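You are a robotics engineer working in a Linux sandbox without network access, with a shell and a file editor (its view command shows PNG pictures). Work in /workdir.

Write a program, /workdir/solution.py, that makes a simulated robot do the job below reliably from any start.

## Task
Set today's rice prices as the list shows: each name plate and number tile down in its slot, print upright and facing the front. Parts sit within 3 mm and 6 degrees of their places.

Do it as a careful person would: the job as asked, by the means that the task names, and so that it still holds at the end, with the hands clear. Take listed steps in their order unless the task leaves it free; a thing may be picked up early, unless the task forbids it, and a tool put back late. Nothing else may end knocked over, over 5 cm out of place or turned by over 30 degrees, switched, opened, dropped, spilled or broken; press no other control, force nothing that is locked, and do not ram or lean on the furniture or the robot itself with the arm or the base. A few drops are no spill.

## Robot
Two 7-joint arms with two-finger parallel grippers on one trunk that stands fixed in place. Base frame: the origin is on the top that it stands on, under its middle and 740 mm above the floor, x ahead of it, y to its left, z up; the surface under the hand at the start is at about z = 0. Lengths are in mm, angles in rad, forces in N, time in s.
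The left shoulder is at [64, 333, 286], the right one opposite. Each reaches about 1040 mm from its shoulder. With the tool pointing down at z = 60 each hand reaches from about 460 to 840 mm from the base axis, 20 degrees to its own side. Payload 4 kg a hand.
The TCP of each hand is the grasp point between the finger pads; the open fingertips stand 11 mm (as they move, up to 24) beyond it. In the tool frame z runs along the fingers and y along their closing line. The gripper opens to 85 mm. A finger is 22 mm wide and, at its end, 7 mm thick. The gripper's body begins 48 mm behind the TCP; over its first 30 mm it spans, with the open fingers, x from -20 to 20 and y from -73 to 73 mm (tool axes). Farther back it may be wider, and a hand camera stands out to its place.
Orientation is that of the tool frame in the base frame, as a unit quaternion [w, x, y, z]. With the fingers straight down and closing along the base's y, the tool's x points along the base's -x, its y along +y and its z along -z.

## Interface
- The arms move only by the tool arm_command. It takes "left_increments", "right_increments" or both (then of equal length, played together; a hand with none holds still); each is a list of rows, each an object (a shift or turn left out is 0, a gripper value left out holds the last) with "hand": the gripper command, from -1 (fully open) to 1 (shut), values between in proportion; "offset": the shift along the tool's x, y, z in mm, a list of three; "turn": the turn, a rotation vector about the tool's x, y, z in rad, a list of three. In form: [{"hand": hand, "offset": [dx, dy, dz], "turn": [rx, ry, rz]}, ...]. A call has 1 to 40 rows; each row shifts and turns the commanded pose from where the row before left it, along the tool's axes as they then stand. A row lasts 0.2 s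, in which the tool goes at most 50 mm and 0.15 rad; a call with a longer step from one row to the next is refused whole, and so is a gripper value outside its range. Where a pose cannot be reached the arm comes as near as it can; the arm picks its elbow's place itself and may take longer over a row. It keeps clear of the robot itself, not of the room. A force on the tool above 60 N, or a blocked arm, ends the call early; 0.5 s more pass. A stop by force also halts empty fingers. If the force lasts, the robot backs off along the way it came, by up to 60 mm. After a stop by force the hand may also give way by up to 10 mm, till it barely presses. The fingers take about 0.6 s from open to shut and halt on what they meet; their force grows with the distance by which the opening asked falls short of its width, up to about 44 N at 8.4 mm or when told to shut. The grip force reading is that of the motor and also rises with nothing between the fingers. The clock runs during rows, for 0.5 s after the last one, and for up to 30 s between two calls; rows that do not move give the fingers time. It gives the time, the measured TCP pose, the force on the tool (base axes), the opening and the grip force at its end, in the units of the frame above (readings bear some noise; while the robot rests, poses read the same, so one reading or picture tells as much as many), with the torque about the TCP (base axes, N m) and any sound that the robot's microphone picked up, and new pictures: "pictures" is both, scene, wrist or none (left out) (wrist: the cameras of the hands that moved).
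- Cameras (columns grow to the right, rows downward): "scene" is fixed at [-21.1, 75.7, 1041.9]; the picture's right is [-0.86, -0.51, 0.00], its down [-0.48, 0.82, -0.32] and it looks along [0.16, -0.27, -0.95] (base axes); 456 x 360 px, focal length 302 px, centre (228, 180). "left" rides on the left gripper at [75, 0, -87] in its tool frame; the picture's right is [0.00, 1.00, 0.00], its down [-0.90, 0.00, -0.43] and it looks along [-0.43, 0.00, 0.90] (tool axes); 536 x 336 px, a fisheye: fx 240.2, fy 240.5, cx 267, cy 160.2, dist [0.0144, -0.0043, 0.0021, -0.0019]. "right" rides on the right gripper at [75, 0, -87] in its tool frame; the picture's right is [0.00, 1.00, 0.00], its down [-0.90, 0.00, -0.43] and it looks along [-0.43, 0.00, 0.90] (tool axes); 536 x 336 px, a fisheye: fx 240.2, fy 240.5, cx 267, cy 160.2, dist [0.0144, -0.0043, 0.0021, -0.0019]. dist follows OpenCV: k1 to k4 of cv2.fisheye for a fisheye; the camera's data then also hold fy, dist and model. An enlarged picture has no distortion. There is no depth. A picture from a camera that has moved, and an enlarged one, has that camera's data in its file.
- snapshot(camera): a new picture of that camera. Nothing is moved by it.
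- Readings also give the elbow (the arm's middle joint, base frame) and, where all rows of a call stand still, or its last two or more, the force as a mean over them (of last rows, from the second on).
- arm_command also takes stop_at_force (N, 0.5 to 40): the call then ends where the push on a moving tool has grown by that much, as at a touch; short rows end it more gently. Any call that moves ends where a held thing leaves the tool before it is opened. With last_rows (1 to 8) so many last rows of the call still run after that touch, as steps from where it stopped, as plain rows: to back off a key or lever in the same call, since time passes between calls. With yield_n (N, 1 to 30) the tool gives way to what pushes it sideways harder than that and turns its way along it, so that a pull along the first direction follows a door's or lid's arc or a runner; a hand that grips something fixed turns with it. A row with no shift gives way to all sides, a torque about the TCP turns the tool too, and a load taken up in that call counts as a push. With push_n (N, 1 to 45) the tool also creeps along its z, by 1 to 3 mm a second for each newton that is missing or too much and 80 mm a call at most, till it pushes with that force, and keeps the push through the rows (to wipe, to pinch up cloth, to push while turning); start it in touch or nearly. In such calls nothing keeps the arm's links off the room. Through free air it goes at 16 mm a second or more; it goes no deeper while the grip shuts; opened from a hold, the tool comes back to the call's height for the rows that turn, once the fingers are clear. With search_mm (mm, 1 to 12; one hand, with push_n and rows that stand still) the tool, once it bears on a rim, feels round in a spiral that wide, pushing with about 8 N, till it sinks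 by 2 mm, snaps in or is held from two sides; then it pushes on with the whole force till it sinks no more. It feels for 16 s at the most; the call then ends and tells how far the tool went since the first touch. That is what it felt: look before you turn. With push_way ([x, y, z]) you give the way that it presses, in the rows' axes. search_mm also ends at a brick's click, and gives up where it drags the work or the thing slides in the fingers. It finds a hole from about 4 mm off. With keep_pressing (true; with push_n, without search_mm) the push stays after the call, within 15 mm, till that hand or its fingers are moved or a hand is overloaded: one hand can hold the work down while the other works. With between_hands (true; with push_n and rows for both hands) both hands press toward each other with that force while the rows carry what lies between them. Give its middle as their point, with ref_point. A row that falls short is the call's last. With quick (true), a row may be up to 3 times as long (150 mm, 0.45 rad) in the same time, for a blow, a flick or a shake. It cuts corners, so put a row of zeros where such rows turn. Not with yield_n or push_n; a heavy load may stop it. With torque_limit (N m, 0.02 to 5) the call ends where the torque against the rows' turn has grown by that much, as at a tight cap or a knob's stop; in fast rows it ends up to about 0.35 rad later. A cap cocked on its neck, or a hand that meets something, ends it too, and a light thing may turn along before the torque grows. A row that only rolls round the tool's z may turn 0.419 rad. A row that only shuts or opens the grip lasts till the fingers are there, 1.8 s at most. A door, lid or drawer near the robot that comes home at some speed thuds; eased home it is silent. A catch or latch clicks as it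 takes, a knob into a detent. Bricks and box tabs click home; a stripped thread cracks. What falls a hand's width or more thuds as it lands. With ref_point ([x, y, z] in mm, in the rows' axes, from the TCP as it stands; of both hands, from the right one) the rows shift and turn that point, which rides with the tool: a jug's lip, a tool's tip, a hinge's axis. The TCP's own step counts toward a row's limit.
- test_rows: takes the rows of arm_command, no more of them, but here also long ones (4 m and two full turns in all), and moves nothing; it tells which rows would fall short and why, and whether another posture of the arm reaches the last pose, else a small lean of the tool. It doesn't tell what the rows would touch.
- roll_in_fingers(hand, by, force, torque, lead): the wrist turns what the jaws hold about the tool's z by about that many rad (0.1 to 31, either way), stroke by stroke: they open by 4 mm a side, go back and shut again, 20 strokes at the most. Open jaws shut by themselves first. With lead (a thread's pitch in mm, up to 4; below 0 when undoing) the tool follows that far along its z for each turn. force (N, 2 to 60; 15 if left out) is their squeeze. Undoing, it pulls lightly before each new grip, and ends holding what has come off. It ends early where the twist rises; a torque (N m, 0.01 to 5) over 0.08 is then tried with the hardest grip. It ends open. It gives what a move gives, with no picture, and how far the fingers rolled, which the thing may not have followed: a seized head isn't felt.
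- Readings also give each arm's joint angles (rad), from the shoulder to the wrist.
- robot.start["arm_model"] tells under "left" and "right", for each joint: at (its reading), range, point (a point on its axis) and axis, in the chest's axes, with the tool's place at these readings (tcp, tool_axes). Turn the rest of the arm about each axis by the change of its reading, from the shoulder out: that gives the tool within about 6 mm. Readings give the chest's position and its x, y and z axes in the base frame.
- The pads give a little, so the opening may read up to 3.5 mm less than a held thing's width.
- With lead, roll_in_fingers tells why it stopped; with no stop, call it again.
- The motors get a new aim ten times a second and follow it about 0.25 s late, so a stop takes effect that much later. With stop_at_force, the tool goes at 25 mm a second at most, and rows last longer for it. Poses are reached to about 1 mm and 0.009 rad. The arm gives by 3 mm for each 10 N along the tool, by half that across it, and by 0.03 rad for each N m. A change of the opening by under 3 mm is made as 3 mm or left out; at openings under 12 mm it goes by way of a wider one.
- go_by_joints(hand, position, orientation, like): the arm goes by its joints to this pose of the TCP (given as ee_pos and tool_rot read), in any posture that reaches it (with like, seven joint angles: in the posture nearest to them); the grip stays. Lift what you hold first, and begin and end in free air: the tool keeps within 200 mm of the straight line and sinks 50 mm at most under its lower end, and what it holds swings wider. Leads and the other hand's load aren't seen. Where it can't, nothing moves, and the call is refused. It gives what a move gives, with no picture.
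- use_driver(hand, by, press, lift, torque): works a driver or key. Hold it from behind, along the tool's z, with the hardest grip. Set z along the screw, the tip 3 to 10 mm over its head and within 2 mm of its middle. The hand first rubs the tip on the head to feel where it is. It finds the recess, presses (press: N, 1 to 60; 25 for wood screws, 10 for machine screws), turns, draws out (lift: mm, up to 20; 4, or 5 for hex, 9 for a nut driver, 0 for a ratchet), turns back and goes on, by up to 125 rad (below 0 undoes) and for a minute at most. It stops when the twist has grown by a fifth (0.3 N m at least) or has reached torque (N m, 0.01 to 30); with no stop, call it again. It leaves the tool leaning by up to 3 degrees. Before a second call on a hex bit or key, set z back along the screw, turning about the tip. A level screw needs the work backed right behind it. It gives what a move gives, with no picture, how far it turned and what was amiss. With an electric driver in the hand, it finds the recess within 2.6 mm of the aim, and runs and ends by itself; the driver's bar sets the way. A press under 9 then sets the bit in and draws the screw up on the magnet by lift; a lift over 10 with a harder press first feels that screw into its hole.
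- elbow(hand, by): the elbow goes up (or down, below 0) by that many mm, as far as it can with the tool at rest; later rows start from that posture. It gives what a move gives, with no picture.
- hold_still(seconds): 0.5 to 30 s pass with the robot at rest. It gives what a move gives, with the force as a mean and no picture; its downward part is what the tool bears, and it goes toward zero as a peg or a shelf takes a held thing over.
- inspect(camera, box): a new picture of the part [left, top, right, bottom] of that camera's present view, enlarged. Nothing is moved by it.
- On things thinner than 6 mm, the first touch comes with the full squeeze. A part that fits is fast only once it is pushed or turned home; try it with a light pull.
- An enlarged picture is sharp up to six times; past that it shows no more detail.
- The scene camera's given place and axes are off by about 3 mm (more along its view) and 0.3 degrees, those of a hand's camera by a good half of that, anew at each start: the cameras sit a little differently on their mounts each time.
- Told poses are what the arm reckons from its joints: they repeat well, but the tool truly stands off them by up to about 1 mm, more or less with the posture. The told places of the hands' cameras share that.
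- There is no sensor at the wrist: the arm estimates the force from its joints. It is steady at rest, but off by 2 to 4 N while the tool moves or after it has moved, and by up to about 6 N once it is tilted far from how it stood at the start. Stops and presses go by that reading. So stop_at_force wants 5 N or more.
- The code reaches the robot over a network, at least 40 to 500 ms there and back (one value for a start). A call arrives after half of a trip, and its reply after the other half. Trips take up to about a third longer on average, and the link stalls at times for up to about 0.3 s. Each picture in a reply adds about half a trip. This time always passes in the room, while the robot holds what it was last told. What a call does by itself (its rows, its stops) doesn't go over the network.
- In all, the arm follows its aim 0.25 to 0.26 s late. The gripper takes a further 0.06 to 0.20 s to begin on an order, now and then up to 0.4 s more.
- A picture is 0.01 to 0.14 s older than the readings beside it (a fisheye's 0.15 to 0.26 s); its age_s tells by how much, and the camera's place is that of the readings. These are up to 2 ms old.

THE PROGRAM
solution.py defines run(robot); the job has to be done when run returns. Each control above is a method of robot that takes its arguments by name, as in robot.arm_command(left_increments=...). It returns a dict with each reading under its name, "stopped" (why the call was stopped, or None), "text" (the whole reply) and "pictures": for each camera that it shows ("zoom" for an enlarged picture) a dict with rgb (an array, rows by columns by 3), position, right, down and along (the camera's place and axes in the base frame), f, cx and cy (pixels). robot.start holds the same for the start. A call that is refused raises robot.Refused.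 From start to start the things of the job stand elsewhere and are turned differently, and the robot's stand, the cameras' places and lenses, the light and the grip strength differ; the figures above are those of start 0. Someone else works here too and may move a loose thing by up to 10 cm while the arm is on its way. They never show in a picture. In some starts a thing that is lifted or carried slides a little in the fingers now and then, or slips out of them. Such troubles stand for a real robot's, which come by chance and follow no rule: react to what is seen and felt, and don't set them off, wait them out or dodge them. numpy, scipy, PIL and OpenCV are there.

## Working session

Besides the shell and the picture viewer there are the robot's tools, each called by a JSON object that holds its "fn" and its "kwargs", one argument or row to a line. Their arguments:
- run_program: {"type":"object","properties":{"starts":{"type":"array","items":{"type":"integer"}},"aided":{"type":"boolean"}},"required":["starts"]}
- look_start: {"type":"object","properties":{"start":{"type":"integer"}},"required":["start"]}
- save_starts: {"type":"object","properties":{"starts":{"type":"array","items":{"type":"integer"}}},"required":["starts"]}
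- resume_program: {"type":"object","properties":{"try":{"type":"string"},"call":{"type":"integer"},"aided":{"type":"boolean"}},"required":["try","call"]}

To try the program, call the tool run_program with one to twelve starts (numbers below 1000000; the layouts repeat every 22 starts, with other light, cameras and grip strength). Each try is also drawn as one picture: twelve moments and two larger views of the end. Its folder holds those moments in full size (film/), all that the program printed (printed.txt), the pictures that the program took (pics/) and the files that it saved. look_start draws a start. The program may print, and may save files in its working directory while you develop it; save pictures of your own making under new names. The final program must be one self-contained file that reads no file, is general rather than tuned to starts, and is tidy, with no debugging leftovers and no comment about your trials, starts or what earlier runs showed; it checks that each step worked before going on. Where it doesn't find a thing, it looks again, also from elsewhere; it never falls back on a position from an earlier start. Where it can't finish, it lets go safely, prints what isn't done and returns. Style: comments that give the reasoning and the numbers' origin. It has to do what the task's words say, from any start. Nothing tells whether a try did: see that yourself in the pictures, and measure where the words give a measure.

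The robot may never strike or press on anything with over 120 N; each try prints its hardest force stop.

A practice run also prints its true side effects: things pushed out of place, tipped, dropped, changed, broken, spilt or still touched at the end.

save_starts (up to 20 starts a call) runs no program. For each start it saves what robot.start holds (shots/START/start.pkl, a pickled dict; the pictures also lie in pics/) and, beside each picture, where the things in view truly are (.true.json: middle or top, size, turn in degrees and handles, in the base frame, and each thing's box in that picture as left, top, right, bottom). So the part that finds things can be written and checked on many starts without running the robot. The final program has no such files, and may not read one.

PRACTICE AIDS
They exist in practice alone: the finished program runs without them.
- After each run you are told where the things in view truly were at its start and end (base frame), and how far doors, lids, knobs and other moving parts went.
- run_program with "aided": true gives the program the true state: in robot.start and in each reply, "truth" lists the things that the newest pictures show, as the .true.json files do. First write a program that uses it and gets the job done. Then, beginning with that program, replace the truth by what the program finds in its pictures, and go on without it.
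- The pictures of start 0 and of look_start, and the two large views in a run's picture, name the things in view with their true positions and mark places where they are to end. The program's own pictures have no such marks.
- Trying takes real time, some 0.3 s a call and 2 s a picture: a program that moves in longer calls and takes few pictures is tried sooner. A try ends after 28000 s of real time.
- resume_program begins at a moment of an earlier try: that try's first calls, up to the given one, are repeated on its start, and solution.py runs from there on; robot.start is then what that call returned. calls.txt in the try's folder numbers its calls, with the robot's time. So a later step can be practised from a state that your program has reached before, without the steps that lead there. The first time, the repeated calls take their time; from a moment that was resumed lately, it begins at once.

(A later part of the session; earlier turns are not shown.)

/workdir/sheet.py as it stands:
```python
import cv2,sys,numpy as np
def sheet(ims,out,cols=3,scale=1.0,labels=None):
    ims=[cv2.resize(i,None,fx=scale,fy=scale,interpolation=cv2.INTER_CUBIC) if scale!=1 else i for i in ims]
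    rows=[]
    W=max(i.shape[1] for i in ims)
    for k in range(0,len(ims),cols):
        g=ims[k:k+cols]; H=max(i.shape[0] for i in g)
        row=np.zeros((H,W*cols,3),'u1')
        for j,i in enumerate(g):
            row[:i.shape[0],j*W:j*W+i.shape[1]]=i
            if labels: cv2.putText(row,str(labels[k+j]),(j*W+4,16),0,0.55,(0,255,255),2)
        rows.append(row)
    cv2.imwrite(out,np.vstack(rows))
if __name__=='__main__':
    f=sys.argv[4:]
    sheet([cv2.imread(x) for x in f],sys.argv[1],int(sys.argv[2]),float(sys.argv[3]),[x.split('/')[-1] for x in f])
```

```bash
cd /workdir && cat src/d_fit.py; cat src/z_dev.py; cat exp/drops.py; cat build.sh; cat ed.py
```

```text
# ---------------------------------------------------------------------------- fitting models to edges
class Edges:
    """Points on a model's edges, with each edge's direction, in the model's own frame. With bright,
    the edges run anticlockwise (seen from above) round something redder than its surroundings."""

    def __init__(self, lines, spacing, bright=False):
        points, ways = [], []
        for one, other in lines:
            count = max(3, int(np.linalg.norm(other - one) / spacing))
            points.append(one + np.outer((np.arange(count) + 0.75) / (count + 0.5), other - one))
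            ways.append(np.tile(unit(other - one), (count, 1)))
        self.points, self.ways, self.bright = np.concatenate(points), np.concatenate(ways), bright


def ring(corners):
    return list(zip(corners, np.roll(corners, -1, axis=0)))


def top_corners(box):
    return apply(box[0], box[1] * np.array([(-1, -1, 1), (1, -1, 1), (1, 1, 1), (-1, 1, 1)]))


def box_lines(box):
    top = top_corners(box)
    bottom = top - 2 * box[1][2] * box[0][:3, 2]
    return ring(top) + list(zip(top, bottom)) + ring(bottom)


class Sighting:
    """How strong an edge the picture has across each visible point of a model near a pose."""

    def __init__(self, picture, edges, frame, boxes, reach):
        self.picture = picture
        points, ways = apply(frame, edges.points), edges.ways @ frame[:3, :3].T
        self.pixels = picture.project(points)
        run = picture.project(points + ways) - self.pixels
        self.scale = picture.focal[0] / np.linalg.norm(points - picture.eye, axis=1)    # px per mm
        keep = picture.sees(points, boxes) & (np.linalg.norm(run, axis=1) > 0.25 * self.scale)
        self.points, self.pixels, self.scale, run = edges.points[keep], self.pixels[keep], self.scale[keep], run[keep]
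        # Each direction gets the same say, or long edges would drown the short ones that cross them.
        axis = np.abs(edges.ways[keep]).argmax(1)
        self.share = 1 / np.maximum(np.bincount(axis, minlength=3), 0.04 * len(keep) + 2)[axis]
        along = unit(run)
        self.across = np.c_[-along[:, 1], along[:, 0]]
        self.typical = np.median(self.scale) if keep.any() else 1.0
        self.pitch = max(0.5, reach * self.typical / 40)
        count = int((reach * self.typical + 3) / self.pitch)
        self.offsets = np.arange(-count, count + 1) * self.pitch
        lines = self.pixels[:, None] + self.offsets[:, None] * self.across[:, None]
        colours = np.mean([picture.read(lines + aside * along[:, None]) for aside in (-2, -1, 0, 1, 2)], axis=0)
        slope = gaussian_filter1d(colours, max(1.0, 0.9 / self.pitch), axis=1, order=1)
        rise = np.maximum(-slope[..., 0], 0) if edges.bright else np.linalg.norm(slope, axis=-1) * 0.7
        # The step in grey levels that this slope stands for; wood grain makes up to about 15.
        self.step = rise * 2.5 * max(1.0, 1.2 / self.pitch) * picture.shows(lines)
        self.strength = self.step ** 2 / (self.step ** 2 + (60 if edges.bright else 22) ** 2)

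    def shift(self, frame, camera=None):
        """How many px across its edge each point lies from where it was looked for."""
        return ((self.picture.project(apply(frame, self.points), camera) - self.pixels) * self.across).sum(1)

    def support(self, shifts, blur=0.0):
        """The points' edge strengths at these shifts, summed by their shares; blur is in mm."""
        strength = self.strength
        if blur:
            strength = gaussian_filter1d(strength, max(0.3, blur * self.typical / self.pitch), axis=1)
        index = np.rint((shifts - self.offsets[0]) / self.pitch).astype(int)
        return strength[np.arange(len(strength)), np.clip(index, 0, len(self.offsets) - 1)] @ self.share

    def lock(self, frame, within):
        """Tie each point to the strongest edge near where the pose puts it."""
        away = (self.offsets - self.shift(frame)[:, None]) / np.maximum(within * self.scale, 1.5)[:, None]
        step, rows = self.step, np.arange(len(self.step))
        peaks = np.zeros(step.shape, bool)
        peaks[:, 1:-1] = (step[:, 1:-1] > step[:, :-2]) & (step[:, 1:-1] >= step[:, 2:])
        merit = peaks * self.strength * np.exp(-away ** 2 / 2)
        best = np.clip(merit.argmax(1), 1, step.shape[1] - 2)
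        before, at, after = step[rows, best - 1], step[rows, best], step[rows, best + 1]
        part = np.clip((before - after) / np.minimum(2 * (before - 2 * at + after), -1e-6), -0.5, 0.5)
        self.found = self.offsets[best] + part * self.pitch
        self.weight = self.strength[rows, best] * (merit[rows, best] > 0.1)

    def misfit(self, frame, camera=None, firm=False):
        """Residuals in units of the edges' noise (1 px); unless firm, strays are flattened."""
        error = self.shift(frame, camera) - self.found
        return self.weight * (error if firm else np.sign(error) * np.sqrt(np.log1p(error ** 2)))


class Model:
    """A rigid thing: its boxes, which hide its own far edges, its edges, and its half size."""

    def __init__(self, boxes, edges, lever):
        self.boxes, self.edges, self.lever = boxes, edges, lever

    def sight(self, pictures, frame, reach, others):
        return [Sighting(picture, self.edges, frame, placed(frame, self.boxes) + list(others), reach)
                for picture in pictures]

    def align(self, pictures, frame, spans, others=()):
        """Try all poses within spans (shifts along and turns about the model's own axes) and
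        return the one whose edges the pictures show best. The other boxes hide edges."""
        sizes = np.array(spans) * np.repeat((1, self.lever), 3)
        fine = max(sizes.max() / 9, 0.5)
        tries = grid(*[np.linspace(-span, span, 2 * int(np.ceil(size / fine)) + 1) for span, size in zip(spans, sizes)])
        total = -1e-6 * np.abs(tries).sum(1)    # where nothing is seen, the pose stays
        for seen in self.sight(pictures, frame, np.linalg.norm(sizes), others):
            small = np.diag((0.5, 0.5, 0.5, 0.005, 0.005, 0.005))
            slopes = np.array([seen.shift(nudged(frame, change)) / change.max() for change in small])
            total += np.concatenate([seen.support(some @ slopes, fine / 2)
                                     for some in np.array_split(tries, len(tries) // 2000 + 1)])
        return nudged(frame, tries[total.argmax()])

    def polish(self, pictures, frame, freedom, others=()):
        """Least squares on the nearest edges; freedom is how far each of the six directions may
        be expected to move. Returns the pose and the edges' mean strength, from 0 to 1."""
        freedom, change = np.array(freedom, float), np.zeros(6)
        for within in (1.2, 0.6):
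            now = nudged(frame, change * freedom)
            sightings = self.sight(pictures, now, 3.0, others)
            for seen in sightings:
                seen.lock(now, within)
            change = least_squares(lambda c: np.concatenate(
                [seen.misfit(nudged(frame, c * freedom)) for seen in sightings] + [c]), change, max_nfev=25).x
        frame = nudged(frame, change * freedom)
        support = sum(seen.support(seen.shift(frame)) for seen in sightings)
        return frame, support / max(sum(seen.share.sum() for seen in sightings), 1.5)


def piece_model(kind):
    """A piece's edges are rounded, which makes it look 0.2 smaller all round."""
    box, = grown([piece_box(np.eye(4), kind)], -0.2)
    return Model([box], Edges(box_lines(box), 4), np.linalg.norm(box[1]))


# ---------------------------------------------------------------------------- finding board, holders and list
def layers(picture):
    """For each pixel how much it looks like each kind of surface, from its tone against the table's."""
    light, red, yellow = np.moveaxis(picture.tones() - WOOD, -1, 0)
    foreign = ramp(np.hypot(red - 0.04, 0.8 * yellow), 0.14, 0.26)
    green = ramp(red, -0.30, -0.42) * ramp(yellow, -0.65, -0.5)
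    return {"green": green, "wood": 1 - foreign, "foreign": foreign,
            "brown": (1 - foreign) * ramp(red * 3 - light, 0.1, 0.45),
            "paper": ramp(light, -0.1, 0.15) * ramp(yellow, -0.1, -0.2) * ramp(red, -0.45, -0.35)}


def border(length, depth):
    return Edges(ring(top_corners(block(pose(), (length, depth, 0)))), 24).points


class Thing(Model):
    """A model that stands on the table, with marks (layer, weight, points) that say what its
    surfaces and surroundings look like."""

    def __init__(self, boxes, edges, lever, marks):
        super().__init__(boxes, edges, lever)
        self.marks = marks

    def guesses(self, pictures, middle, extent, yaw_span, others):
        """The best six poses for the marks, on a 4 mm and 3 degree grid about the pose middle."""
        cell, pad = 4.0, 70    # the pad is wider than any thing's half
        shape = (2 * np.array(extent) / cell).astype(int) + 1
        corner = middle[:2, 3] - extent
        table = np.stack(np.meshgrid(*[corner[i] + (np.arange(shape[i] + 2 * pad) - pad) * cell for i in (0, 1)],
                                     indexing="ij"), -1)
        maps = {}
        for picture in pictures:
            look, clear = layers(picture), (picture.render()[1] >= 0).astype(np.float32)
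            for z in {z for _, _, points in self.marks for z in points[:, 2]}:
                pixels = picture.project(np.dstack([table, np.full(table.shape[:2], z)]))
                shown = picture.read(pixels, clear)
                for layer in {layer for layer, _, points in self.marks if z in points[:, 2]}:
                    maps[layer, z] = maps.get((layer, z), 0) + (picture.read(pixels, look[layer]) - 0.5) * shown
        yaws = yaw_of(middle) + np.radians(np.arange(-yaw_span, yaw_span + 1, 3))
        scores = np.zeros((len(yaws), *shape), np.float32)
        for score, yaw in zip(scores, yaws):
            for layer, weight, points in self.marks:
                cells = np.rint(apply(flat_pose(0, 0, yaw), points)[:, :2] / cell).astype(int) + pad
                for (i, j), z in zip(cells, points[:, 2]):
                    score += maps[layer, z][i:i + shape[0], j:j + shape[1]] * np.float32(weight / len(points))
        # No thing's middle can be within 40 of another thing, unless that is as small as a piece.
        large = [box for box in others if box[1].max() > 60]
        scores[:, outside(np.dstack([table, np.full(table.shape[:2], 10)])[pad:-pad, pad:-pad], large) < 40] = -np.inf
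        found = []
        for _ in range(6):
            k, i, j = np.unravel_index(scores.argmax(), scores.shape)
            found.append(flat_pose(*(corner + cell * np.array([i, j])), yaws[k]))
            scores[max(k - 2, 0):k + 3, max(i - 3, 0):i + 4, max(j - 3, 0):j + 4] = -np.inf
        return found

    def likeness(self, pictures, frame, others):
        """How well the visible marks agree with the pictures: 1 for all, 0 for no better than chance."""
        total = 0.0
        looks = [layers(picture) for picture in pictures]
        for layer, weight, points in self.marks:
            points = apply(frame, points)
            hiding = list(others) + ([] if layer == "foreign" else placed(frame, self.boxes))
            values = np.concatenate([picture.read(picture.project(points), look[layer])[picture.sees(points, hiding)]
                                     for picture, look in zip(pictures, looks)])
            total += weight * (2 * values - 1).sum() / max(len(values), len(points) / 4)
        return total / sum(abs(weight) for _, weight, _ in self.marks)

    def settle(self, pictures, frame, span, others=()):
        """The pose on the table, within span of the given one, at which the edges fit; and how well."""
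        frame = flat_pose(*frame[:2, 3], yaw_of(frame))
        while span > 2:
            frame = self.align(pictures, frame, (span, span, 0, 0, 0, span / self.lever), others)
            span /= 3
        return self.polish(pictures, frame, (2, 2, 0.3, 0, 0, 0.02), others)

    def find(self, pictures, middle, extent, yaw_span, others):
        """The best pose in this part of the table, and a mark from 0 to 1 for how sure it is."""
        results = []
        for guess in [middle] + self.guesses(pictures, middle, extent, yaw_span, others):
            frame, support = self.settle(pictures, guess, 10, others)
            results.append((frame, np.sqrt(support * max(self.likeness(pictures, frame, others), 0))))
        return max(results, key=lambda result: result[1])


def board_thing(filled):
    """The green board with its white rims, and pieces in the slots whose numbers are in filled."""
    treads = np.concatenate([grid(np.linspace(-112, 112, 15), (y - 15, y + 14), [z]) for y, z in TREADS])
    rims = Edges([line for box in RIM_BOXES for line in ring(top_corners(box))], 8, bright=True)
    marks = [("green", 2, treads), ("green", -1, border(BOARD_WIDTH + 50, 4 * STEP_RUN + 50))]
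    return Thing(BODIES["board"] + [piece_box(SLOTS[i][1], SLOTS[i][0]) for i in filled], rims, 130, marks)


def holder_thing(kind, filled):
    """A brown holder with pieces in the seats whose numbers are in filled. A knocked piece may lean by
    12 degrees in its seat, so the pieces' edges count only where there are enough to outvote one."""
    length, depth, top = BASES[kind]
    pieces = [box for i in filled for box in placed(SEATS[kind][i], piece_model(kind).boxes)]
    empty = [box for i, box in enumerate(SEAT_BOXES[kind]) if i not in filled]
    lines = [line for box in BODIES[kind][:1] + (pieces if len(pieces) > 2 else []) for line in box_lines(box)]
    lines += [line for box in empty + grown(empty, (-4, -4, 0)) for line in ring(top_corners(box))]    # 4 mm walls
    rows = np.array(SEAT_ROWS[kind][1])
    lanes = np.r_[(rows[1:] + rows[:-1]) / 2, 8 - depth / 2, depth / 2 - 8]
    around = border(length + 24, depth + 24)
    marks = [("brown", 1, grid(np.linspace(8 - length / 2, length / 2 - 8, 14), lanes, [top])),
             ("brown", -0.7, around), ("wood", 0.5, around)]
    if filled:
        body = grid(np.arange(8 - SIZE[kind][0] / 2, SIZE[kind][0] / 2, 12), [0], (8, 24))
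        marks.append(("foreign", min(1.0, 0.2 * len(filled)), np.concatenate([apply(box[0], body) for box in pieces])))
    return Thing(BODIES[kind] + pieces, Edges(lines, 8), 120, marks)


def list_thing():
    """White paper between the coloured cells, and a green bar under each row."""
    outlines = [(-210, 210, 0, 300)] + CELLS + [(-138, 201, bottom - 7.5, bottom) for _, _, bottom, _ in CELLS[::3]]
    lines = [line for a, b, c, d in outlines for line in ring(on_sheet([(a, c), (b, c), (b, d), (a, d)]))]
    heights = 41 + 65 * np.arange(4)
    marks = [("paper", 2, on_sheet(grid((-205, -140, -133, 54, 126, 195, 203), heights))),
             ("paper", -1, on_sheet(grid((71, 77, 108, 114, 139, 145, 176, 182), heights))),
             ("green", 0.7, on_sheet(grid(np.linspace(-130, 195, 10), heights - 30)))]
    return Thing(LIST_BOXES[:1], Edges(lines, 16), 220, marks)


import pickle, time, traceback, sys, io, copy, os, json
np.set_printoptions(suppress=True, precision=2, linewidth=200)
def _xy(F): return np.array([F[0,3],F[1,3],F[2,3],np.degrees(yaw_of(F))])
def _d(A,B):
    D=inverse(A)@B; return f"{D[:3,3].round(1)} {np.degrees(turn_of(D)).round(1)}"
LIMIT=3200
class DevJob(Job):
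    def __init__(self, robot):
        self.log=[]; self.truth={}; self.extra={}; self.ncalls=0; self.stage=''
        super().__init__(robot)
    def call(self, control, **a):
        self.ncalls+=1
        if self.reading['clock']>LIMIT: raise RuntimeError('time limit')
        try: return super().call(control, **a)
        except Trouble as e: self.note(f'   CALL {control}: {e}'); raise
        finally:
            r=self.reading
            txt=[l for l in r['text'].split('\n') if not l.startswith(('left_','right_','chest','clock','taken')) and 'joints allow' not in l and 'f, cx and cy' not in l]
            if (r['stopped'] or txt) and a.get('stop_at_force') is None: print('   reply',control,r['stopped'],txt)
    def picture(self, camera, data):
        p=super().picture(camera,data)
        self.log.append(dict(camera=camera,data={k:(cv2.imencode('.webp',v,[cv2.IMWRITE_WEBP_QUALITY,101])[1] if k=='rgb' else v) for k,v in data.items()},mounts=dict(self.mount),cast=dict(self.cast),frames=dict(self.frames),
            pieces=[{k:copy.copy(v) for k,v in q.__dict__.items() if k!='density'} for q in self.pieces],truth=self.reading.get('truth'),stage=self.stage,call=self.ncalls,parked=set(self.parked),
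            reading={k:v for k,v in self.reading.items() if k not in('pictures','truth','text','arm_model')}))
        return p
    def note(self, text): print(f"[{self.reading['clock']:.0f}s c{self.ncalls} p{len(self.log)-1}] {text}")
    def near(self,point):
        T=[t for t in self.reading.get('truth') or [] if 'rice plate' in t['name'] or 'tile' in t['name']]
        return min(T,key=lambda t:np.linalg.norm(np.array(t['centre'])-point)) if T else None
    def versus(self,F):
        t=self.near(F[:3,3])
        return f"| true {t['name']} {apply(inverse(F),t['centre']).round(1)} tilt {t['tilt']}/{np.degrees(np.arccos(np.clip(F[2,2],-1,1))):.0f}" if t else ''
    def survey(self):
        self.stage='survey'; super().survey()
        self.note(f"survey {[(k,_xy(F)) for k,F in self.frames.items()]} match {[p.home[1] for p in self.wanted]} gaps {np.array([tone_gap(p.tone,c) for p,c in zip(self.wanted,self.cells)])}")
        self.note(f"mounts {[_d(np.eye(4),self.mount[h]) for h in HANDS]}")
        self.learnt=dict(cells=self.cells,wanted=[self.pieces.index(p) for p in self.wanted],usual=self.usual,density=[p.density for p in self.pieces],lookouts=self.lookouts,nalbum=len(self.log))
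    def measure(self,hand,socket):
        self.stage='measure'; before=self.frames[socket[0]]; p=super().measure(hand,socket); o=socket[0]
        self.note(f"measure {socket} moved {_d(before,self.frames[o])} support {self.thing(o).polish([p],self.frames[o],(.1,.1,.1,0,0,0),self.boxes(but=o))[1]:.2f}"); return p
    def shows_top(self,picture,piece):
        tone=top_tone(picture,piece.kind,self.where(piece))
        self.note(f"  top {None if tone is None else round(float(tone_gap(shades(piece.tone),tone).min()),2)} {self.versus(self.where(piece))}"); return super().shows_top(picture,piece)
    def feel(self,hand,target):
        short=super().feel(hand,target); self.note(f"  feel short {short:.1f} {_d(target,self.tool(hand))} f {self.reading[hand+'_ft_force']} {self.reading['stopped']}"); return short
    def insert(self,hand,seated):
        ok=super().insert(hand,seated); self.note(f"  insert {ok} at {(self.tool(hand)-seated)[:3,3]}"); return ok
    def take(self,piece,c):
        self.note(f"--- take {piece} {c.hand} cost {c.cost:.1f} grip at {c.grip[:3,3].round()} way {c.grip[:3,2]} closing {c.grip[:3,1]}"); super().take(piece,c)
    def put(self,piece,c):
        self.note(f"put {c.socket} {c.hand}"); super().put(piece,c)
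    def fit(self,piece,clues,frame,freedom):
        r=super().fit(piece,clues,frame,freedom)
        if self.stage not in('locate','gauge'): self.note(f"  fit {r[1]:.2f} {_d(self.where(piece),r[0])} {self.versus(r[0])}")
        return r
    def search(self,piece):
        self.stage='search'; self.note(f"SEARCH from {piece.frame[:3,3]}"); super().search(piece)
    def best_pose(self,piece,pictures,place):
        F,sure=super().best_pose(piece,pictures,place); self.note(f"  best_pose near {place} n {len(pictures)}: {sure:.2f} at {F[:3,3]} up {F[2,:3]} {self.versus(F)}"); return F,sure
    def locate(self,piece,place):
        self.stage='locate'; ok=super().locate(piece,place); self.stage='search'
        if ok: self.note(f"LOCATED {piece.socket} against {piece.against} {self.versus(self.where(piece))}")
        return ok
    def gauge(self,piece,hands):
        self.stage='gauge'; g=piece.grip; ok=super().gauge(piece,hands); self.note(f"  gauged {ok} {hands} {_d(inverse(g),inverse(piece.grip))} against {piece.against} {self.versus(self.where(piece))}"); return ok
    def drag(self,piece,c,shift):
        self.note(f"DRAG {c.hand} by {shift} way {(self.where(piece)@c.grip)[:3,2]} {self.versus(self.where(piece))}"); super().drag(piece,c,shift)
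    def lay_down(self,piece): self.note('LAY DOWN'); super().lay_down(piece)
    def put_down(self,piece): self.note('PUT DOWN'); super().put_down(piece)
    def show(self,piece,planner): self.note('SHOW'); super().show(piece,planner)
    def hand_over(self,piece,planner): self.note('HAND OVER'); super().hand_over(piece,planner)
    def check(self): self.stage='check'; self.note('check'); super().check()
    def is_there(self,hand,piece): self.stage='there'; return super().is_there(hand,piece)
    def advance(self,piece,goal):
        if getattr(self,'learnt',None) and 'states' in self.learnt: pass
        try: return super().advance(piece,goal)
        except Trouble as e: self.note(f"TROUBLE {piece}: {e}"); raise
        except ValueError: traceback.print_exc(file=sys.stdout); raise
Test=DevJob
#TEST

def run(robot):
    OLD=sys.stdout; BUF=sys.stdout=io.StringIO()
    job=Test(robot); t0=time.process_time()
    try: job.work(); job.finish()
    except Exception: traceback.print_exc(file=sys.stdout)
    print('END undone',[g[1] for _,g in job.undone()],'cpu',round(time.process_time()-t0),'clock',job.reading['clock'])
    [pickle.dump(job.log[k:k+100],open(f'log{k//100 or str()}.pkl','wb')) for k in range(0,len(job.log),100)]; pickle.dump(getattr(job,'learnt',None),open('learnt.pkl','wb'))
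    out=BUF.getvalue(); open('out.txt','w').write(out); sys.stdout=OLD
    print('\n'.join(l[:160] for l in out.split('\n') if any(k in l for k in ('TROUBLE','Trouble','Error','END','not seen','looking again','TEST'))))
class Drops(DevJob):
    """opens the fingers at a random point of the carry for some pieces; falsifies the holders' places once"""
    def survey(self):
        super().survey()
        self.rng=np.random.default_rng(int(abs(self.frames['tile'][0,3])*10)); self.todo={self.wanted[k] for k in self.rng.choice(12,4,replace=False)}
        self.fake={self.wanted[3]:1,self.wanted[4]:1}
    def take(self,piece,c):
        super().take(piece,c)
    def place(self,piece,goal):
        if self.fake.pop(piece,0) and piece.socket and FAKE:
            o=piece.socket[0]; d=direction(self.rng.uniform(0,360),0)*self.rng.uniform(20,100); self.note(f'TEST fake {o} by {d}')
            self.frames[o]=self.frames[o]@flat_pose(d[0],d[1],self.rng.normal()*0.15)
        super().place(piece,goal)
    def put(self,piece,c):
        if piece in self.todo:
            self.todo.remove(piece); part=np.clip(self.rng.uniform(-0.1,1.1),0,1); h=c.hand
            self.park(other_hand(h))
            W=self.room(h).way(self.joints(h),c.posture,self.load(h)); x=part*(len(W)-1); k=min(int(x),len(W)-2)
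            for q in W[1:k+1]+[W[k]+(W[k+1]-W[k])*(x-k)]:
                if np.abs(q-self.joints(h)).max()>0.02: self.swing(h,q)
            self.note(f'TEST drop {piece} at {self.where(piece)[:3,3]} part {part:.2f}')
            self.set_opening(h,16)
        super().put(piece,c)
Test=Drops; FAKE=True
#!/bin/bash
# ./build.sh [test file]: the development build; ./build.sh final: the real one
cd /workdir
if [ "$1" = final ]; then cat src/[a-y]_*.py src/run.py > solution.py
elif [ -n "$1" ]; then cat src/[a-y]_*.py > solution.py; sed "/^#TEST/r $1" src/z_dev.py >> solution.py
else cat src/[a-y]_*.py src/z_dev.py > solution.py; fi
python3 -m py_compile solution.py
def edit(p,old,new):
    p='/workdir/src/'+p; s=open(p).read(); assert s.count(old)==1,(p,old[:60],s.count(old)); open(p,'w').write(s.replace(old,new))
def between(p,a,b,new):
    p='/workdir/src/'+p; s=open(p).read(); i=s.index(a); k=s.index(b,i) if b else len(s); open(p,'w').write(s[:i]+new+s[k:])
```

```bash
cd /workdir && cat dev.py; cat t53.py; cat t37.py; cat t45.py; ls runs
```

```text
import glob
exec(''.join(open(f).read() for f in sorted(glob.glob('/workdir/src/[a-y]_*.py'))))
import pickle, json, time, sys, os
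from sheet import sheet
np.set_printoptions(suppress=True,precision=2,linewidth=170)
def start(s): return pickle.load(open(f'/workdir/shots/{s}/start.pkl','rb'))
def truth(s):
    T={}
    for c in ['scene','left','right']:
        for t in json.load(open(f'/workdir/shots/{s}/pics/000_{c}.true.json'))['things']: T[(t['name'],tuple(t['centre']))]=t
    T=list(T.values()); o={}
    for t in T:
        if 'eight' in t['name']: o['tile']=flat_pose(*t['centre'][:2],np.radians(t['yaw']))
        if 'list' in t['name']: o['list']=flat_pose(*t['centre'][:2],np.radians(t['yaw']))
    P=[t for t in T if 'rice plate' in t['name']]
    o['plate']=flat_pose(*np.mean([t['centre'][:2] for t in P],0),np.radians(P[0]['yaw']))
    return o
def xy(F): return np.array([F[0,3],F[1,3],F[2,3],np.degrees(yaw_of(F))])
def draw(p,edges,F,boxes=(),scale=1,im=None,col=(255,0,255)):
    if im is None: im=cv2.resize(p.rgb.astype('u1'),None,fx=scale,fy=scale,interpolation=cv2.INTER_CUBIC)
    P=apply(F,edges.points); ok=p.sees(P,boxes)
    for u in p.project(P[ok]): cv2.circle(im,tuple(np.rint(((u+.5)*scale-.5)*8).astype(int)),6,col,-1,cv2.LINE_AA,3)
    return im
def load_log(run):
    L=[e for f in sorted(glob.glob(f'/workdir/runs/{run}/log*.pkl')) for e in pickle.load(open(f,'rb'))]
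    for e in L:
        d=dict(e['data']); d['rgb']=cv2.imdecode(d['rgb'],1); e['data']=d
    return L
def show(run,idx,out='/workdir/view/a.png',cols=4,scale=0.75):
    L=load_log(run); sheet([L[i]['data']['rgb'][...,::-1] for i in idx],out,cols,scale,idx)
class FakeRobot:
    class Refused(Exception): pass
    def __init__(s,st): s.start=st
def job_at(s,e=None,cls=None):
    j=(cls or globals().get('Job',World))(FakeRobot(start(s if os.path.exists(f'/workdir/shots/{s}') else s%22)))
    if e: set_state(j,e)
    return j
def set_state(j,e):
    j.frames=dict(e['frames']); j.reading.update(e['reading'])
    if 'pieces' in e:
        for p,d in zip(j.pieces,e['pieces']): p.__dict__.update(d)
        j.cast=e['cast']; j.mount=dict(e['mounts'])
    else:
        for p,so in zip(j.pieces,e['sockets']): p.socket=so; p.lost=so is None; p.frame=pose((300,0,0)) if so is None else None
        if e['mount'] is not None: j.mount[e['camera']]=e['mount']
def pic(j,e):
    set_state(j,e); return j.picture(e['camera'],e['data'])
def restore(run):
    s=int(run.split('start')[1]); L=load_log(run); j=job_at(s)
    lr=pickle.load(open(f'/workdir/runs/{run}/learnt.pkl','rb')); j.usual=lr['usual']; j.wanted=[j.pieces[i] for i in lr['wanted']]; j.lookouts=lr['lookouts']
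    for p,d in zip(j.pieces,lr['density']): p.density=d
    return j,L
from dev import *
import dev
C={}
for f in sorted(glob.glob('/tmp/leads'+sys.argv[1]+'_*.pkl')): C.update(pickle.load(open(f,'rb')))
def ev(clue,places,mm,floor,dil=0):
    k=clue.picture.focal[0]/np.linalg.norm(places.mean(0)-clue.picture.eye)
    m=cv2.GaussianBlur(np.maximum(clue.odds,floor),(0,0),mm*k)
    if dil: m=cv2.dilate(m,np.ones((3,3)),iterations=dil)
    return clue.at(places,m)
def old(c,places): return agreement(c['after'],places)-np.maximum(agreement(c['before'],places),0)
def make(mm,sat,dil,prior,pw=1):
    def f(c,places):
        tot=0;n=0
        for a,b in zip(c['after'],c['before']):
            k=a.picture.focal[0]/np.linalg.norm(c['last']-a.picture.eye)
            new=np.maximum(a.odds-np.maximum(cv2.dilate(b.odds,np.ones((dil,dil))),0),0)
            e,s=a.at(places,cv2.GaussianBlur(new,(0,0),mm*k))
            tot=tot+e/(e+sat)-0.25*s; n=n+s
        sc=tot/np.sqrt(np.maximum(n,2))
        return sc*(1-prior*ramp(c['height'],25,45))
    return f
import copy
def novel(c):
    if 'nov' not in c:
        c['nov']=[]
        for a,b in zip(c['after'],c['before']):
            for q in (a,b): q.picture.rgb=q.picture.rgb.astype('f4')
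            old,new=b.picture.tones(),a.picture.tones(); new=new-np.median((new-old)[b.odds!=0],axis=0); k=np.ones((5,5))
            beyond=np.maximum(new-cv2.dilate(old,k),cv2.erode(old,k)-new)
            q=copy.copy(a); q.odds=(2*ramp((beyond*(0.5,1,1)).max(-1),0.03,0.2)-1)*(a.picture.render([grown(c['moved'],6)])[1]==0); q.odds=q.odds.astype('f4'); c['nov'].append(q)
    return c['nov']
V={'old':old,'chg':lambda c,p:agreement(novel(c),p),'sum':lambda c,p:old(c,p)+agreement(novel(c),p),'sum2':lambda c,p:old(c,p)+2*agreement(novel(c),p)}
R=[]
for name,c in C.items():
    last=c['last']; places=grid(np.arange(-450,450,7)+last[0],np.arange(-450,450,7)+last[1],np.arange(4,140,7)); places=places[(places[:,0]>0)&(places[:,0]<c['xmax'])]
    w=1/(1+(np.linalg.norm(places-last,axis=1)/500)**2); c['height']=np.minimum(outside(places,c['boxes']),places[:,2]); row=[]; sc=[]
    for f in V.values():
        s=f(c,places)*w
        for r in range(1,21):
            p=places[s.argmax()]
            if np.linalg.norm((p-c['true'])[:2])<55: break
            s=s*(np.linalg.norm((places-p)[:,:2],axis=1)>45)
        row.append(r); sc.append(round(float(s.max()),2))
    del c['height']
    R.append(row); print(f'{name:20}',round(np.linalg.norm((c['true']-last)[:2])),row,sc,flush=True)
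print(list(V)); print(np.mean(R,0))
# planning for the recorded drops
from dev import *
order=[1,5,7,3,6,4,0,10,11,2,12,8]
def put_arm(j,hand,q):
    T=j.arms[hand].tool_at(q); j.reading[hand+'_joint angles']=q; j.reading[hand+'_ee_pos']=T[:3,3]; j.reading[hand+'_tool_rot']=np.roll(Rotation.from_matrix(T[:3,:3]).as_quat(),1)
def gtxt(g): return f"{g[:3,3].round()} w{g[:3,2].round(1)} c{np.abs(g[:3,1]).argmax()}"
def snap(piece,frame):
    corners = shell([piece_box(frame, piece.kind)], 100)
    if corners[:, 2].max() < THICK + 3 and abs(frame[2, 1]) > 0.995:
        x, y = unit(frame[:3, 0] * (1, 1, 0)), np.sign(frame[2, 1]) * UP
        frame = pose_of_axes((*frame[:2, 3], THICK / 2), x, y, np.cross(x, y))
    return frame
def plan(j,piece,goal):
    t=time.time(); txt=[]
    try:
        for step in range(6):
            P=Planner(j,piece,goal)
            if not piece.hand:
                c=P.taking()
                if not c:
                    c,shift=P.dragging(); T=j.where(piece)@c.grip; txt.append(f"DRAG {c.hand[0]} {c.cost:.1f} way {T[:3,2].round(1)} by {shift.round()}"); F=pose(shift)@piece.frame
                    if F[2,3]>6:
                        break
                    piece.rest(F); continue
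                txt.append(f"take {c.hand[0]} {c.cost:.1f} {gtxt(c.grip)}")
                o=other_hand(c.hand); put_arm(j,o,j.park_posture(o)); j.parked={o}
                put_arm(j,c.hand,c.posture); piece.hand,piece.grip,piece.socket=c.hand,c.grip,None; j.reading[c.hand+'_gripper_width']=pinched(piece.kind,c.grip)
                if len(piece.likely_flips())>1: piece.against[1:]+=99; txt.append('show')
                continue
            c=P.outlet(piece.hand,piece.grip)
            if c:
                txt.append(f"put {c.socket}"); j.room(c.hand).way(j.joints(c.hand),c.posture,j.load(c.hand)); put_arm(j,c.hand,c.posture); piece.rest(None,c.socket)
                if c.socket==goal: break
                continue
            giver=piece.hand; taker=other_hand(giver); j.reading[taker+'_gripper_width']=21
            for n,g in enumerate(first(12,P.receiving(giver,piece.grip))):
                offer,wait=P.meeting(g,100)
                if offer is not None: break
            else: raise NoWay('no meeting')
            j.room(giver).way(j.joints(giver),offer,j.load(giver)); put_arm(j,giver,offer)
            j.room(taker).way(j.joints(taker),wait,j.load(taker)); F=j.where(piece)
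            put_arm(j,taker,j.arms[taker].follow(wait[None],F@g)[0][0]); put_arm(j,giver,j.arms[giver].follow(offer[None],backed(j.tool(giver),100))[0][0])
            piece.hand,piece.grip=taker,g; j.reading[taker+'_gripper_width']=7; j.parked=set(); txt.append(f"over({n}) {gtxt(g)}")
            q=j.park_posture(giver); j.room(giver).way(j.joints(giver),q,j.load(giver)); put_arm(j,giver,q); j.parked={giver}
    except Trouble as e: txt.append(f'FAIL {e}')
    return ' | '.join(txt)+f' {time.time()-t:.0f}s'
if __name__=='__main__':
  ONLY=sys.argv[2:]
  for f in sys.argv[1].split(','):
    for s,d,k,F,against,frames,sockets,tc in pickle.load(open(f'keep/loose_{f}.pkl','rb')):
        if ONLY and f'{s}.{d}' not in ONLY: continue
        j=job_at(s); j.frames=dict(frames)
        for p,so in zip(j.pieces,sockets):
            p.socket=so
            if so is None: p.rest(pose((300,0,0)),lost=True)
        piece=j.pieces[k]; F=snap(piece,F); piece.rest(F); piece.against=against.copy()
        used={p.socket for p in j.pieces}
        goal=('board',order.index(k)) if k in order and ('board',order.index(k)) not in used else next(('board',n) for n in range(12) if SLOTS[n][0]==piece.kind and ('board',n) not in used)
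        print(s,d,piece.kind,F[:3,3].round(),'up',F[2,:3].round(1),len(piece.likely_flips()),plan(j,piece,goal),flush=True)
# benchmark of best_pose: cases from all logs
from dev import *
import re, t26, copy
def new_cases(run):
    j,L=restore(run); out=open(f'runs/{run}/out.txt').read(); name=None
    for m in re.finditer(r"p(\d+)\]   best_pose near \[([^\]]*)\] n (\d)",out):
        i,n=int(m[1]),int(m[3]); place=np.array(m[2].split(),float)
        if n<2: continue
        E=L[i-n+1:i+1]; P=[pic(j,e) for e in E]
        lost=[k for k,p in enumerate(j.pieces) if p.lost]
        src=np.array(re.findall(r"SEARCH from \[([^\]]*)\]",out[:m.start()])[-1].split(),float)
        k=min(lost,key=lambda k:np.linalg.norm(j.pieces[k].frame[:3,3]-src))
        name=NAMES13[k]; T=[t for e in E for t in e['truth'] or [] if name in t['name']]
        T=[t for t in T if not any(np.linalg.norm(j.where(q)[:3,3]-t['centre'])<6 for q in j.others(j.pieces[k]))]
        yield f'{run[-2:]}.{i}',j,j.pieces[k],P,place,(T[0] if T else None)
NAMES13=['white','sticky','red rice','brown','four','seven','six','two','eight','three','five','four','six']
def old_cases(s):
    for s,d,j,piece,far,near in t26.cases([s]):
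        P=[pic(j,e) for e in near]; true=near[0]['extra']['true']
        yield f'o{s}.{d}',j,piece,P,np.array(true['centre'])+(12,-9,0),true
if __name__=='__main__':
  for src in sys.argv[1].split(','):
    for name,j,piece,P,place,true in (old_cases(int(src)) if src.isdigit() else new_cases(src)):
        if sys.argv[2:] and name not in sys.argv[2:]: continue
        t=time.time(); j.chance=np.random.default_rng(0); F,sure=j.best_pose(piece,P,place); t=time.time()-t
        err=np.linalg.norm(F[:3,3]-true['centre']) if true else 999; tilt=abs(np.degrees(np.arccos(min(abs(F[2,2]),1)))-min(true['tilt'],180-true['tilt'])) if true else 99
        fa=[]
        if err<10:
            piece.rest(F); rng=np.random.default_rng(len(name)+int(name.split('.')[1]))
            far=[q for q in j.pieces if q.socket and np.linalg.norm(j.where(q)[:3,3]-place)>190]
            hard=[q for q in far if j.pieces.index(q) in (0,1,3,6,12,4,11)]
            for q in rng.permutation(hard or far)[:1]:
                so=q.socket; q.rest(pose(place),lost=True); fa.append((j.pieces.index(q),round(float(j.best_pose(q,P,place)[1]),2))); q.rest(None,so)
        print(name,NAMES13[j.pieces.index(piece)],f'sure {sure:.2f} err {err:.1f} tilt {tilt:.0f} false',fa,f'{t:.0f}s',flush=True)
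002_start1
003_start0
004_start0
005_start0
006_start0
006_start1
006_start2
006_start3
007_start1
008_start1
008_start3
008_start4
008_start5
008_start6
008_start7
009_start13
009_start14
009_start8
009_start9
010_start0
011_start0
012_start1
012_start2
013_start2
014_start10
014_start11
014_start2
015_start12
015_start15
015_start16
016_start17
016_start18
016_start19
016_start22
016_start23
016_start24
016_start25
016_start26
016_start27
016_start28
016_start29
016_start30
020_start22
020_start23
020_start33
020_start34
```

```bash
cd /workdir && cp -r src keep/src_ctx8_begin && cat t52.py && ls /tmp/leads* /tmp/b0.txt; cat /tmp/b0.txt | head -70
```

```text
# benchmark of the leads
from dev import *
import re, t26, copy
NAMES13=['white','sticky','red rice','brown','four','seven','six','two','eight','three','five','four','six']
def cases(run):
    j,L=restore(run); out=open(f'runs/{run}/out.txt').read(); seen=set()
    lr=pickle.load(open(f'runs/{run}/learnt.pkl','rb')); e0=L[lr['nalbum']]
    over=[]
    for e in L[:3]:
        set_state(j,e); j.cast=e0['cast']; j.mount=dict(e0['mounts']); over.append(j.picture(e['camera'],e['data']))
    set_state(j,L[0]); j.frames=dict(e0['frames']); first_scenery=j.scenery()
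    if CAL:
        j.mount=dict(e0['mounts']); j.mount['scene']=np.eye(4); m=scene_mount(j,over[0]); over[0].camera=over[0].told@m; over[0].eye=over[0].camera[:3,3]
    for x in re.finditer(r"p(\d+)\] SEARCH from \[([^\]]*)\]",out):
        i,src=int(x[1]),np.array(x[2].split(),float)
        if x[2] in seen or 'slipped' not in out[:x.start()].split('\n')[-2] or i+4>len(L): continue
        seen.add(x[2]); E=L[i+1:i+4]
        if CAL: E[0]['mounts']['scene']=m
        P=[pic(j,e) for e in E]
        k=min([k for k,p in enumerate(j.pieces) if p.lost],key=lambda k:np.linalg.norm(j.pieces[k].frame[:3,3]-src))
        T=[t for e in L[i+1:i+12] for t in e['truth'] or [] if NAMES13[k] in t['name']]
        T=[t for t in T if not any(np.linalg.norm(j.where(q)[:3,3]-t['centre'])<8 for q in j.others(j.pieces[k]))]
        if T: yield f'{run[1:3]}_{run[9:]}.{i} {NAMES13[k]}',dict(after=j.clues(j.pieces[k],P),before=j.clues(j.pieces[k],over,first_scenery),last=src,true=np.array(T[0]['centre']),boxes=j.boxes(),xmax=j.bounds()[1,0],kind=j.pieces[k].kind,moved=[piece_box(F,q.kind) for q in j.pieces if q.socket!=q.home for F in [j.seat(q.home)]+([] if q.lost else [j.where(q)])])
def scene_mount(j,picture):
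    before,after=[],[]
    for owner,frame in j.frames.items():
        G,su=j.thing(owner).settle([picture],frame,18,j.boxes(but=owner))
        if su>0.4: before.append(frame[:3,3]); after.append(G[:3,3])
    d=np.array(after)-before; shift=np.median(d,0)
    return inverse(picture.told)@pose(-shift)@picture.told
CAL=int(os.environ.get('CAL',1))
if __name__=='__main__':
    for run in sys.argv[1:]:
        C=dict(cases(run))
        for c in C.values():
            for q in c['after']+c['before']: q.picture.data=dict(q.picture.data,rgb=None); q.picture.rgb=q.picture.rgb.astype('u1')
        pickle.dump(C,open(f'/tmp/leads{CAL}_{run}.pkl','wb'))
/tmp/b0.txt
/tmp/leads0_015_start12.pkl
/tmp/leads0_015_start15.pkl
/tmp/leads0_015_start16.pkl
/tmp/leads0_016_start17.pkl
/tmp/leads0_016_start18.pkl
/tmp/leads0_016_start19.pkl
/tmp/leads0_020_start22.pkl
/tmp/leads0_020_start23.pkl
/tmp/leads0_020_start33.pkl
/tmp/leads0_020_start34.pkl
/tmp/leads1_015_start12.pkl
/tmp/leads1_015_start15.pkl
/tmp/leads1_015_start16.pkl
/tmp/leads1_016_start17.pkl
/tmp/leads1_016_start18.pkl
/tmp/leads1_016_start19.pkl
/tmp/leads1_020_start22.pkl
/tmp/leads1_020_start23.pkl
/tmp/leads1_020_start33.pkl
/tmp/leads1_020_start34.pkl
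12.18 sticky sure 0.15 err 8.6 tilt 26 false [(6, 0.32)] 6s
12.21 sticky sure 0.31 err 2.9 tilt 11 false [(0, 0.16)] 10s
12.26 sticky sure 0.51 err 0.7 tilt 1 false [(6, 0.21)] 10s
12.36 two sure 0.73 err 1.1 tilt 0 false [(0, 0.09)] 7s
12.68 white sure 0.71 err 0.9 tilt 0 false [(6, 0.13)] 9s
12.75 five sure 0.68 err 1.4 tilt 0 false [(12, 0.21)] 8s
12.141 sticky sure 0.19 err 145.8 tilt 22 false [] 42s
12.144 sticky sure 0.23 err 171.1 tilt 27 false [] 32s
12.153 sticky sure 0.16 err 10.6 tilt 10 false [] 7s
12.163 six sure 0.22 err 192.3 tilt 84 false [] 7s
12.166 six sure 0.31 err 0.6 tilt 1 false [(9, 0.0)] 8s
12.179 six sure 0.35 err 1.9 tilt 3 false [(2, 0.0)] 10s
12.189 white sure 0.73 err 0.7 tilt 0 false [(4, 0.0)] 14s
12.244 sticky sure 0.35 err 3.2 tilt 8 false [(11, 0.0)] 13s
12.250 sticky sure 0.56 err 1.0 tilt 2 false [(6, 0.1)] 21s
12.264 white sure 0.62 err 0.8 tilt 0 false [(6, 0.22)] 12s
15.24 two sure 0.69 err 0.4 tilt 1 false [(3, 0.14)] 7s
15.58 white sure 0.69 err 1.2 tilt 0 false [(11, 0.0)] 11s
15.65 white sure 0.64 err 1.1 tilt 0 false [(6, 0.24)] 12s
15.77 four sure 0.59 err 2.4 tilt 0 false [(1, 0.03)] 6s
15.89 six sure 0.47 err 4.7 tilt 9 false [(0, 0.03)] 13s
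16.21 seven sure 0.68 err 1.0 tilt 2 false [(3, 0.06)] 7s
16.48 six sure 0.66 err 0.9 tilt 1 false [(0, 0.03)] 17s
16.74 four sure 0.56 err 0.2 tilt 1 false [(0, 0.1)] 7s
16.84 red rice sure 0.72 err 0.8 tilt 0 false [(11, 0.0)] 9s
16.97 eight sure 0.70 err 0.3 tilt 0 false [(11, 0.0)] 6s
o8.0 seven sure 0.64 err 0.6 tilt 1 false [(0, 0.08)] 7s
o8.1 brown sure 0.57 err 1.4 tilt 4 false [(12, 0.0)] 10s
o8.2 white sure 0.87 err 1.1 tilt 0 false [(6, 0.09)] 9s
o8.3 four sure 0.70 err 0.6 tilt 0 false [(1, 0.84)] 7s
o8.4 red rice sure 0.62 err 0.5 tilt 0 false [(6, 0.19)] 9s
o8.5 six sure 0.51 err 0.7 tilt 1 false [(6, 0.18)] 7s
o8.6 sticky sure 0.29 err 95.2 tilt 57 false [] 10s
o8.7 six sure 0.58 err 1.4 tilt 1 false [] 5s
o9.0 seven sure 0.58 err 0.3 tilt 1 false [(3, 0.08)] 5s
o9.1 five sure 0.63 err 1.1 tilt 1 false [(12, 0.07)] 9s
o9.2 white sure 0.85 err 0.9 tilt 0 false [(4, 0.0)] 10s
o9.3 four sure 0.62 err 1.2 tilt 0 false [(1, 0.08)] 7s
o9.4 six sure 0.54 err 0.9 tilt 0 false [(12, 0.13)] 7s
o9.5 eight sure 0.64 err 1.1 tilt 1 false [(12, 0.07)] 7s
o9.6 six sure 0.51 err 1.1 tilt 1 false [(3, 0.1)] 8s
o9.7 sticky sure 0.75 err 0.3 tilt 0 false [(4, 0.0)] 11s
o9.8 red rice sure 0.78 err 0.4 tilt 0 false [(4, 0.0)] 11s
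o9.9 brown sure 0.70 err 0.5 tilt 2 false [(4, 0.0)] 10s
o13.0 seven sure 0.74 err 0.7 tilt 1 false [(1, 0.09)] 7s
o13.1 four sure 0.55 err 0.6 tilt 1 false [(0, 0.06)] 7s
o13.2 two sure 0.75 err 0.5 tilt 1 false [(12, 0.08)] 8s
o13.3 sticky sure 0.73 err 1.4 tilt 1 false [(11, 0.0)] 9s
o13.4 six sure 0.53 err 0.5 tilt 0 false [(11, 0.57)] 7s
o13.5 red rice sure 0.80 err 0.2 tilt 2 false [(6, 0.46)] 10s
o14.0 red rice sure 0.72 err 0.6 tilt 1 false [(12, 0.31)] 9s
o14.1 white sure 0.64 err 0.2 tilt 0 false [(4, 0.0)] 10s
o14.2 four sure 0.63 err 0.7 tilt 0 false [(1, 0.09)] 7s
o14.3 six sure 0.57 err 0.6 tilt 1 false [(3, 0.01)] 8s
o14.4 two sure 0.72 err 1.0 tilt 0 false [(1, 0.16)] 8s
o14.5 six sure 0.79 err 0.6 tilt 0 false [(4, 0.02)] 6s
o14.6 eight sure 0.76 err 0.5 tilt 0 false [(3, 0.13)] 7s
o14.7 seven sure 0.66 err 0.6 tilt 0 false [(3, 0.04)] 6s
```

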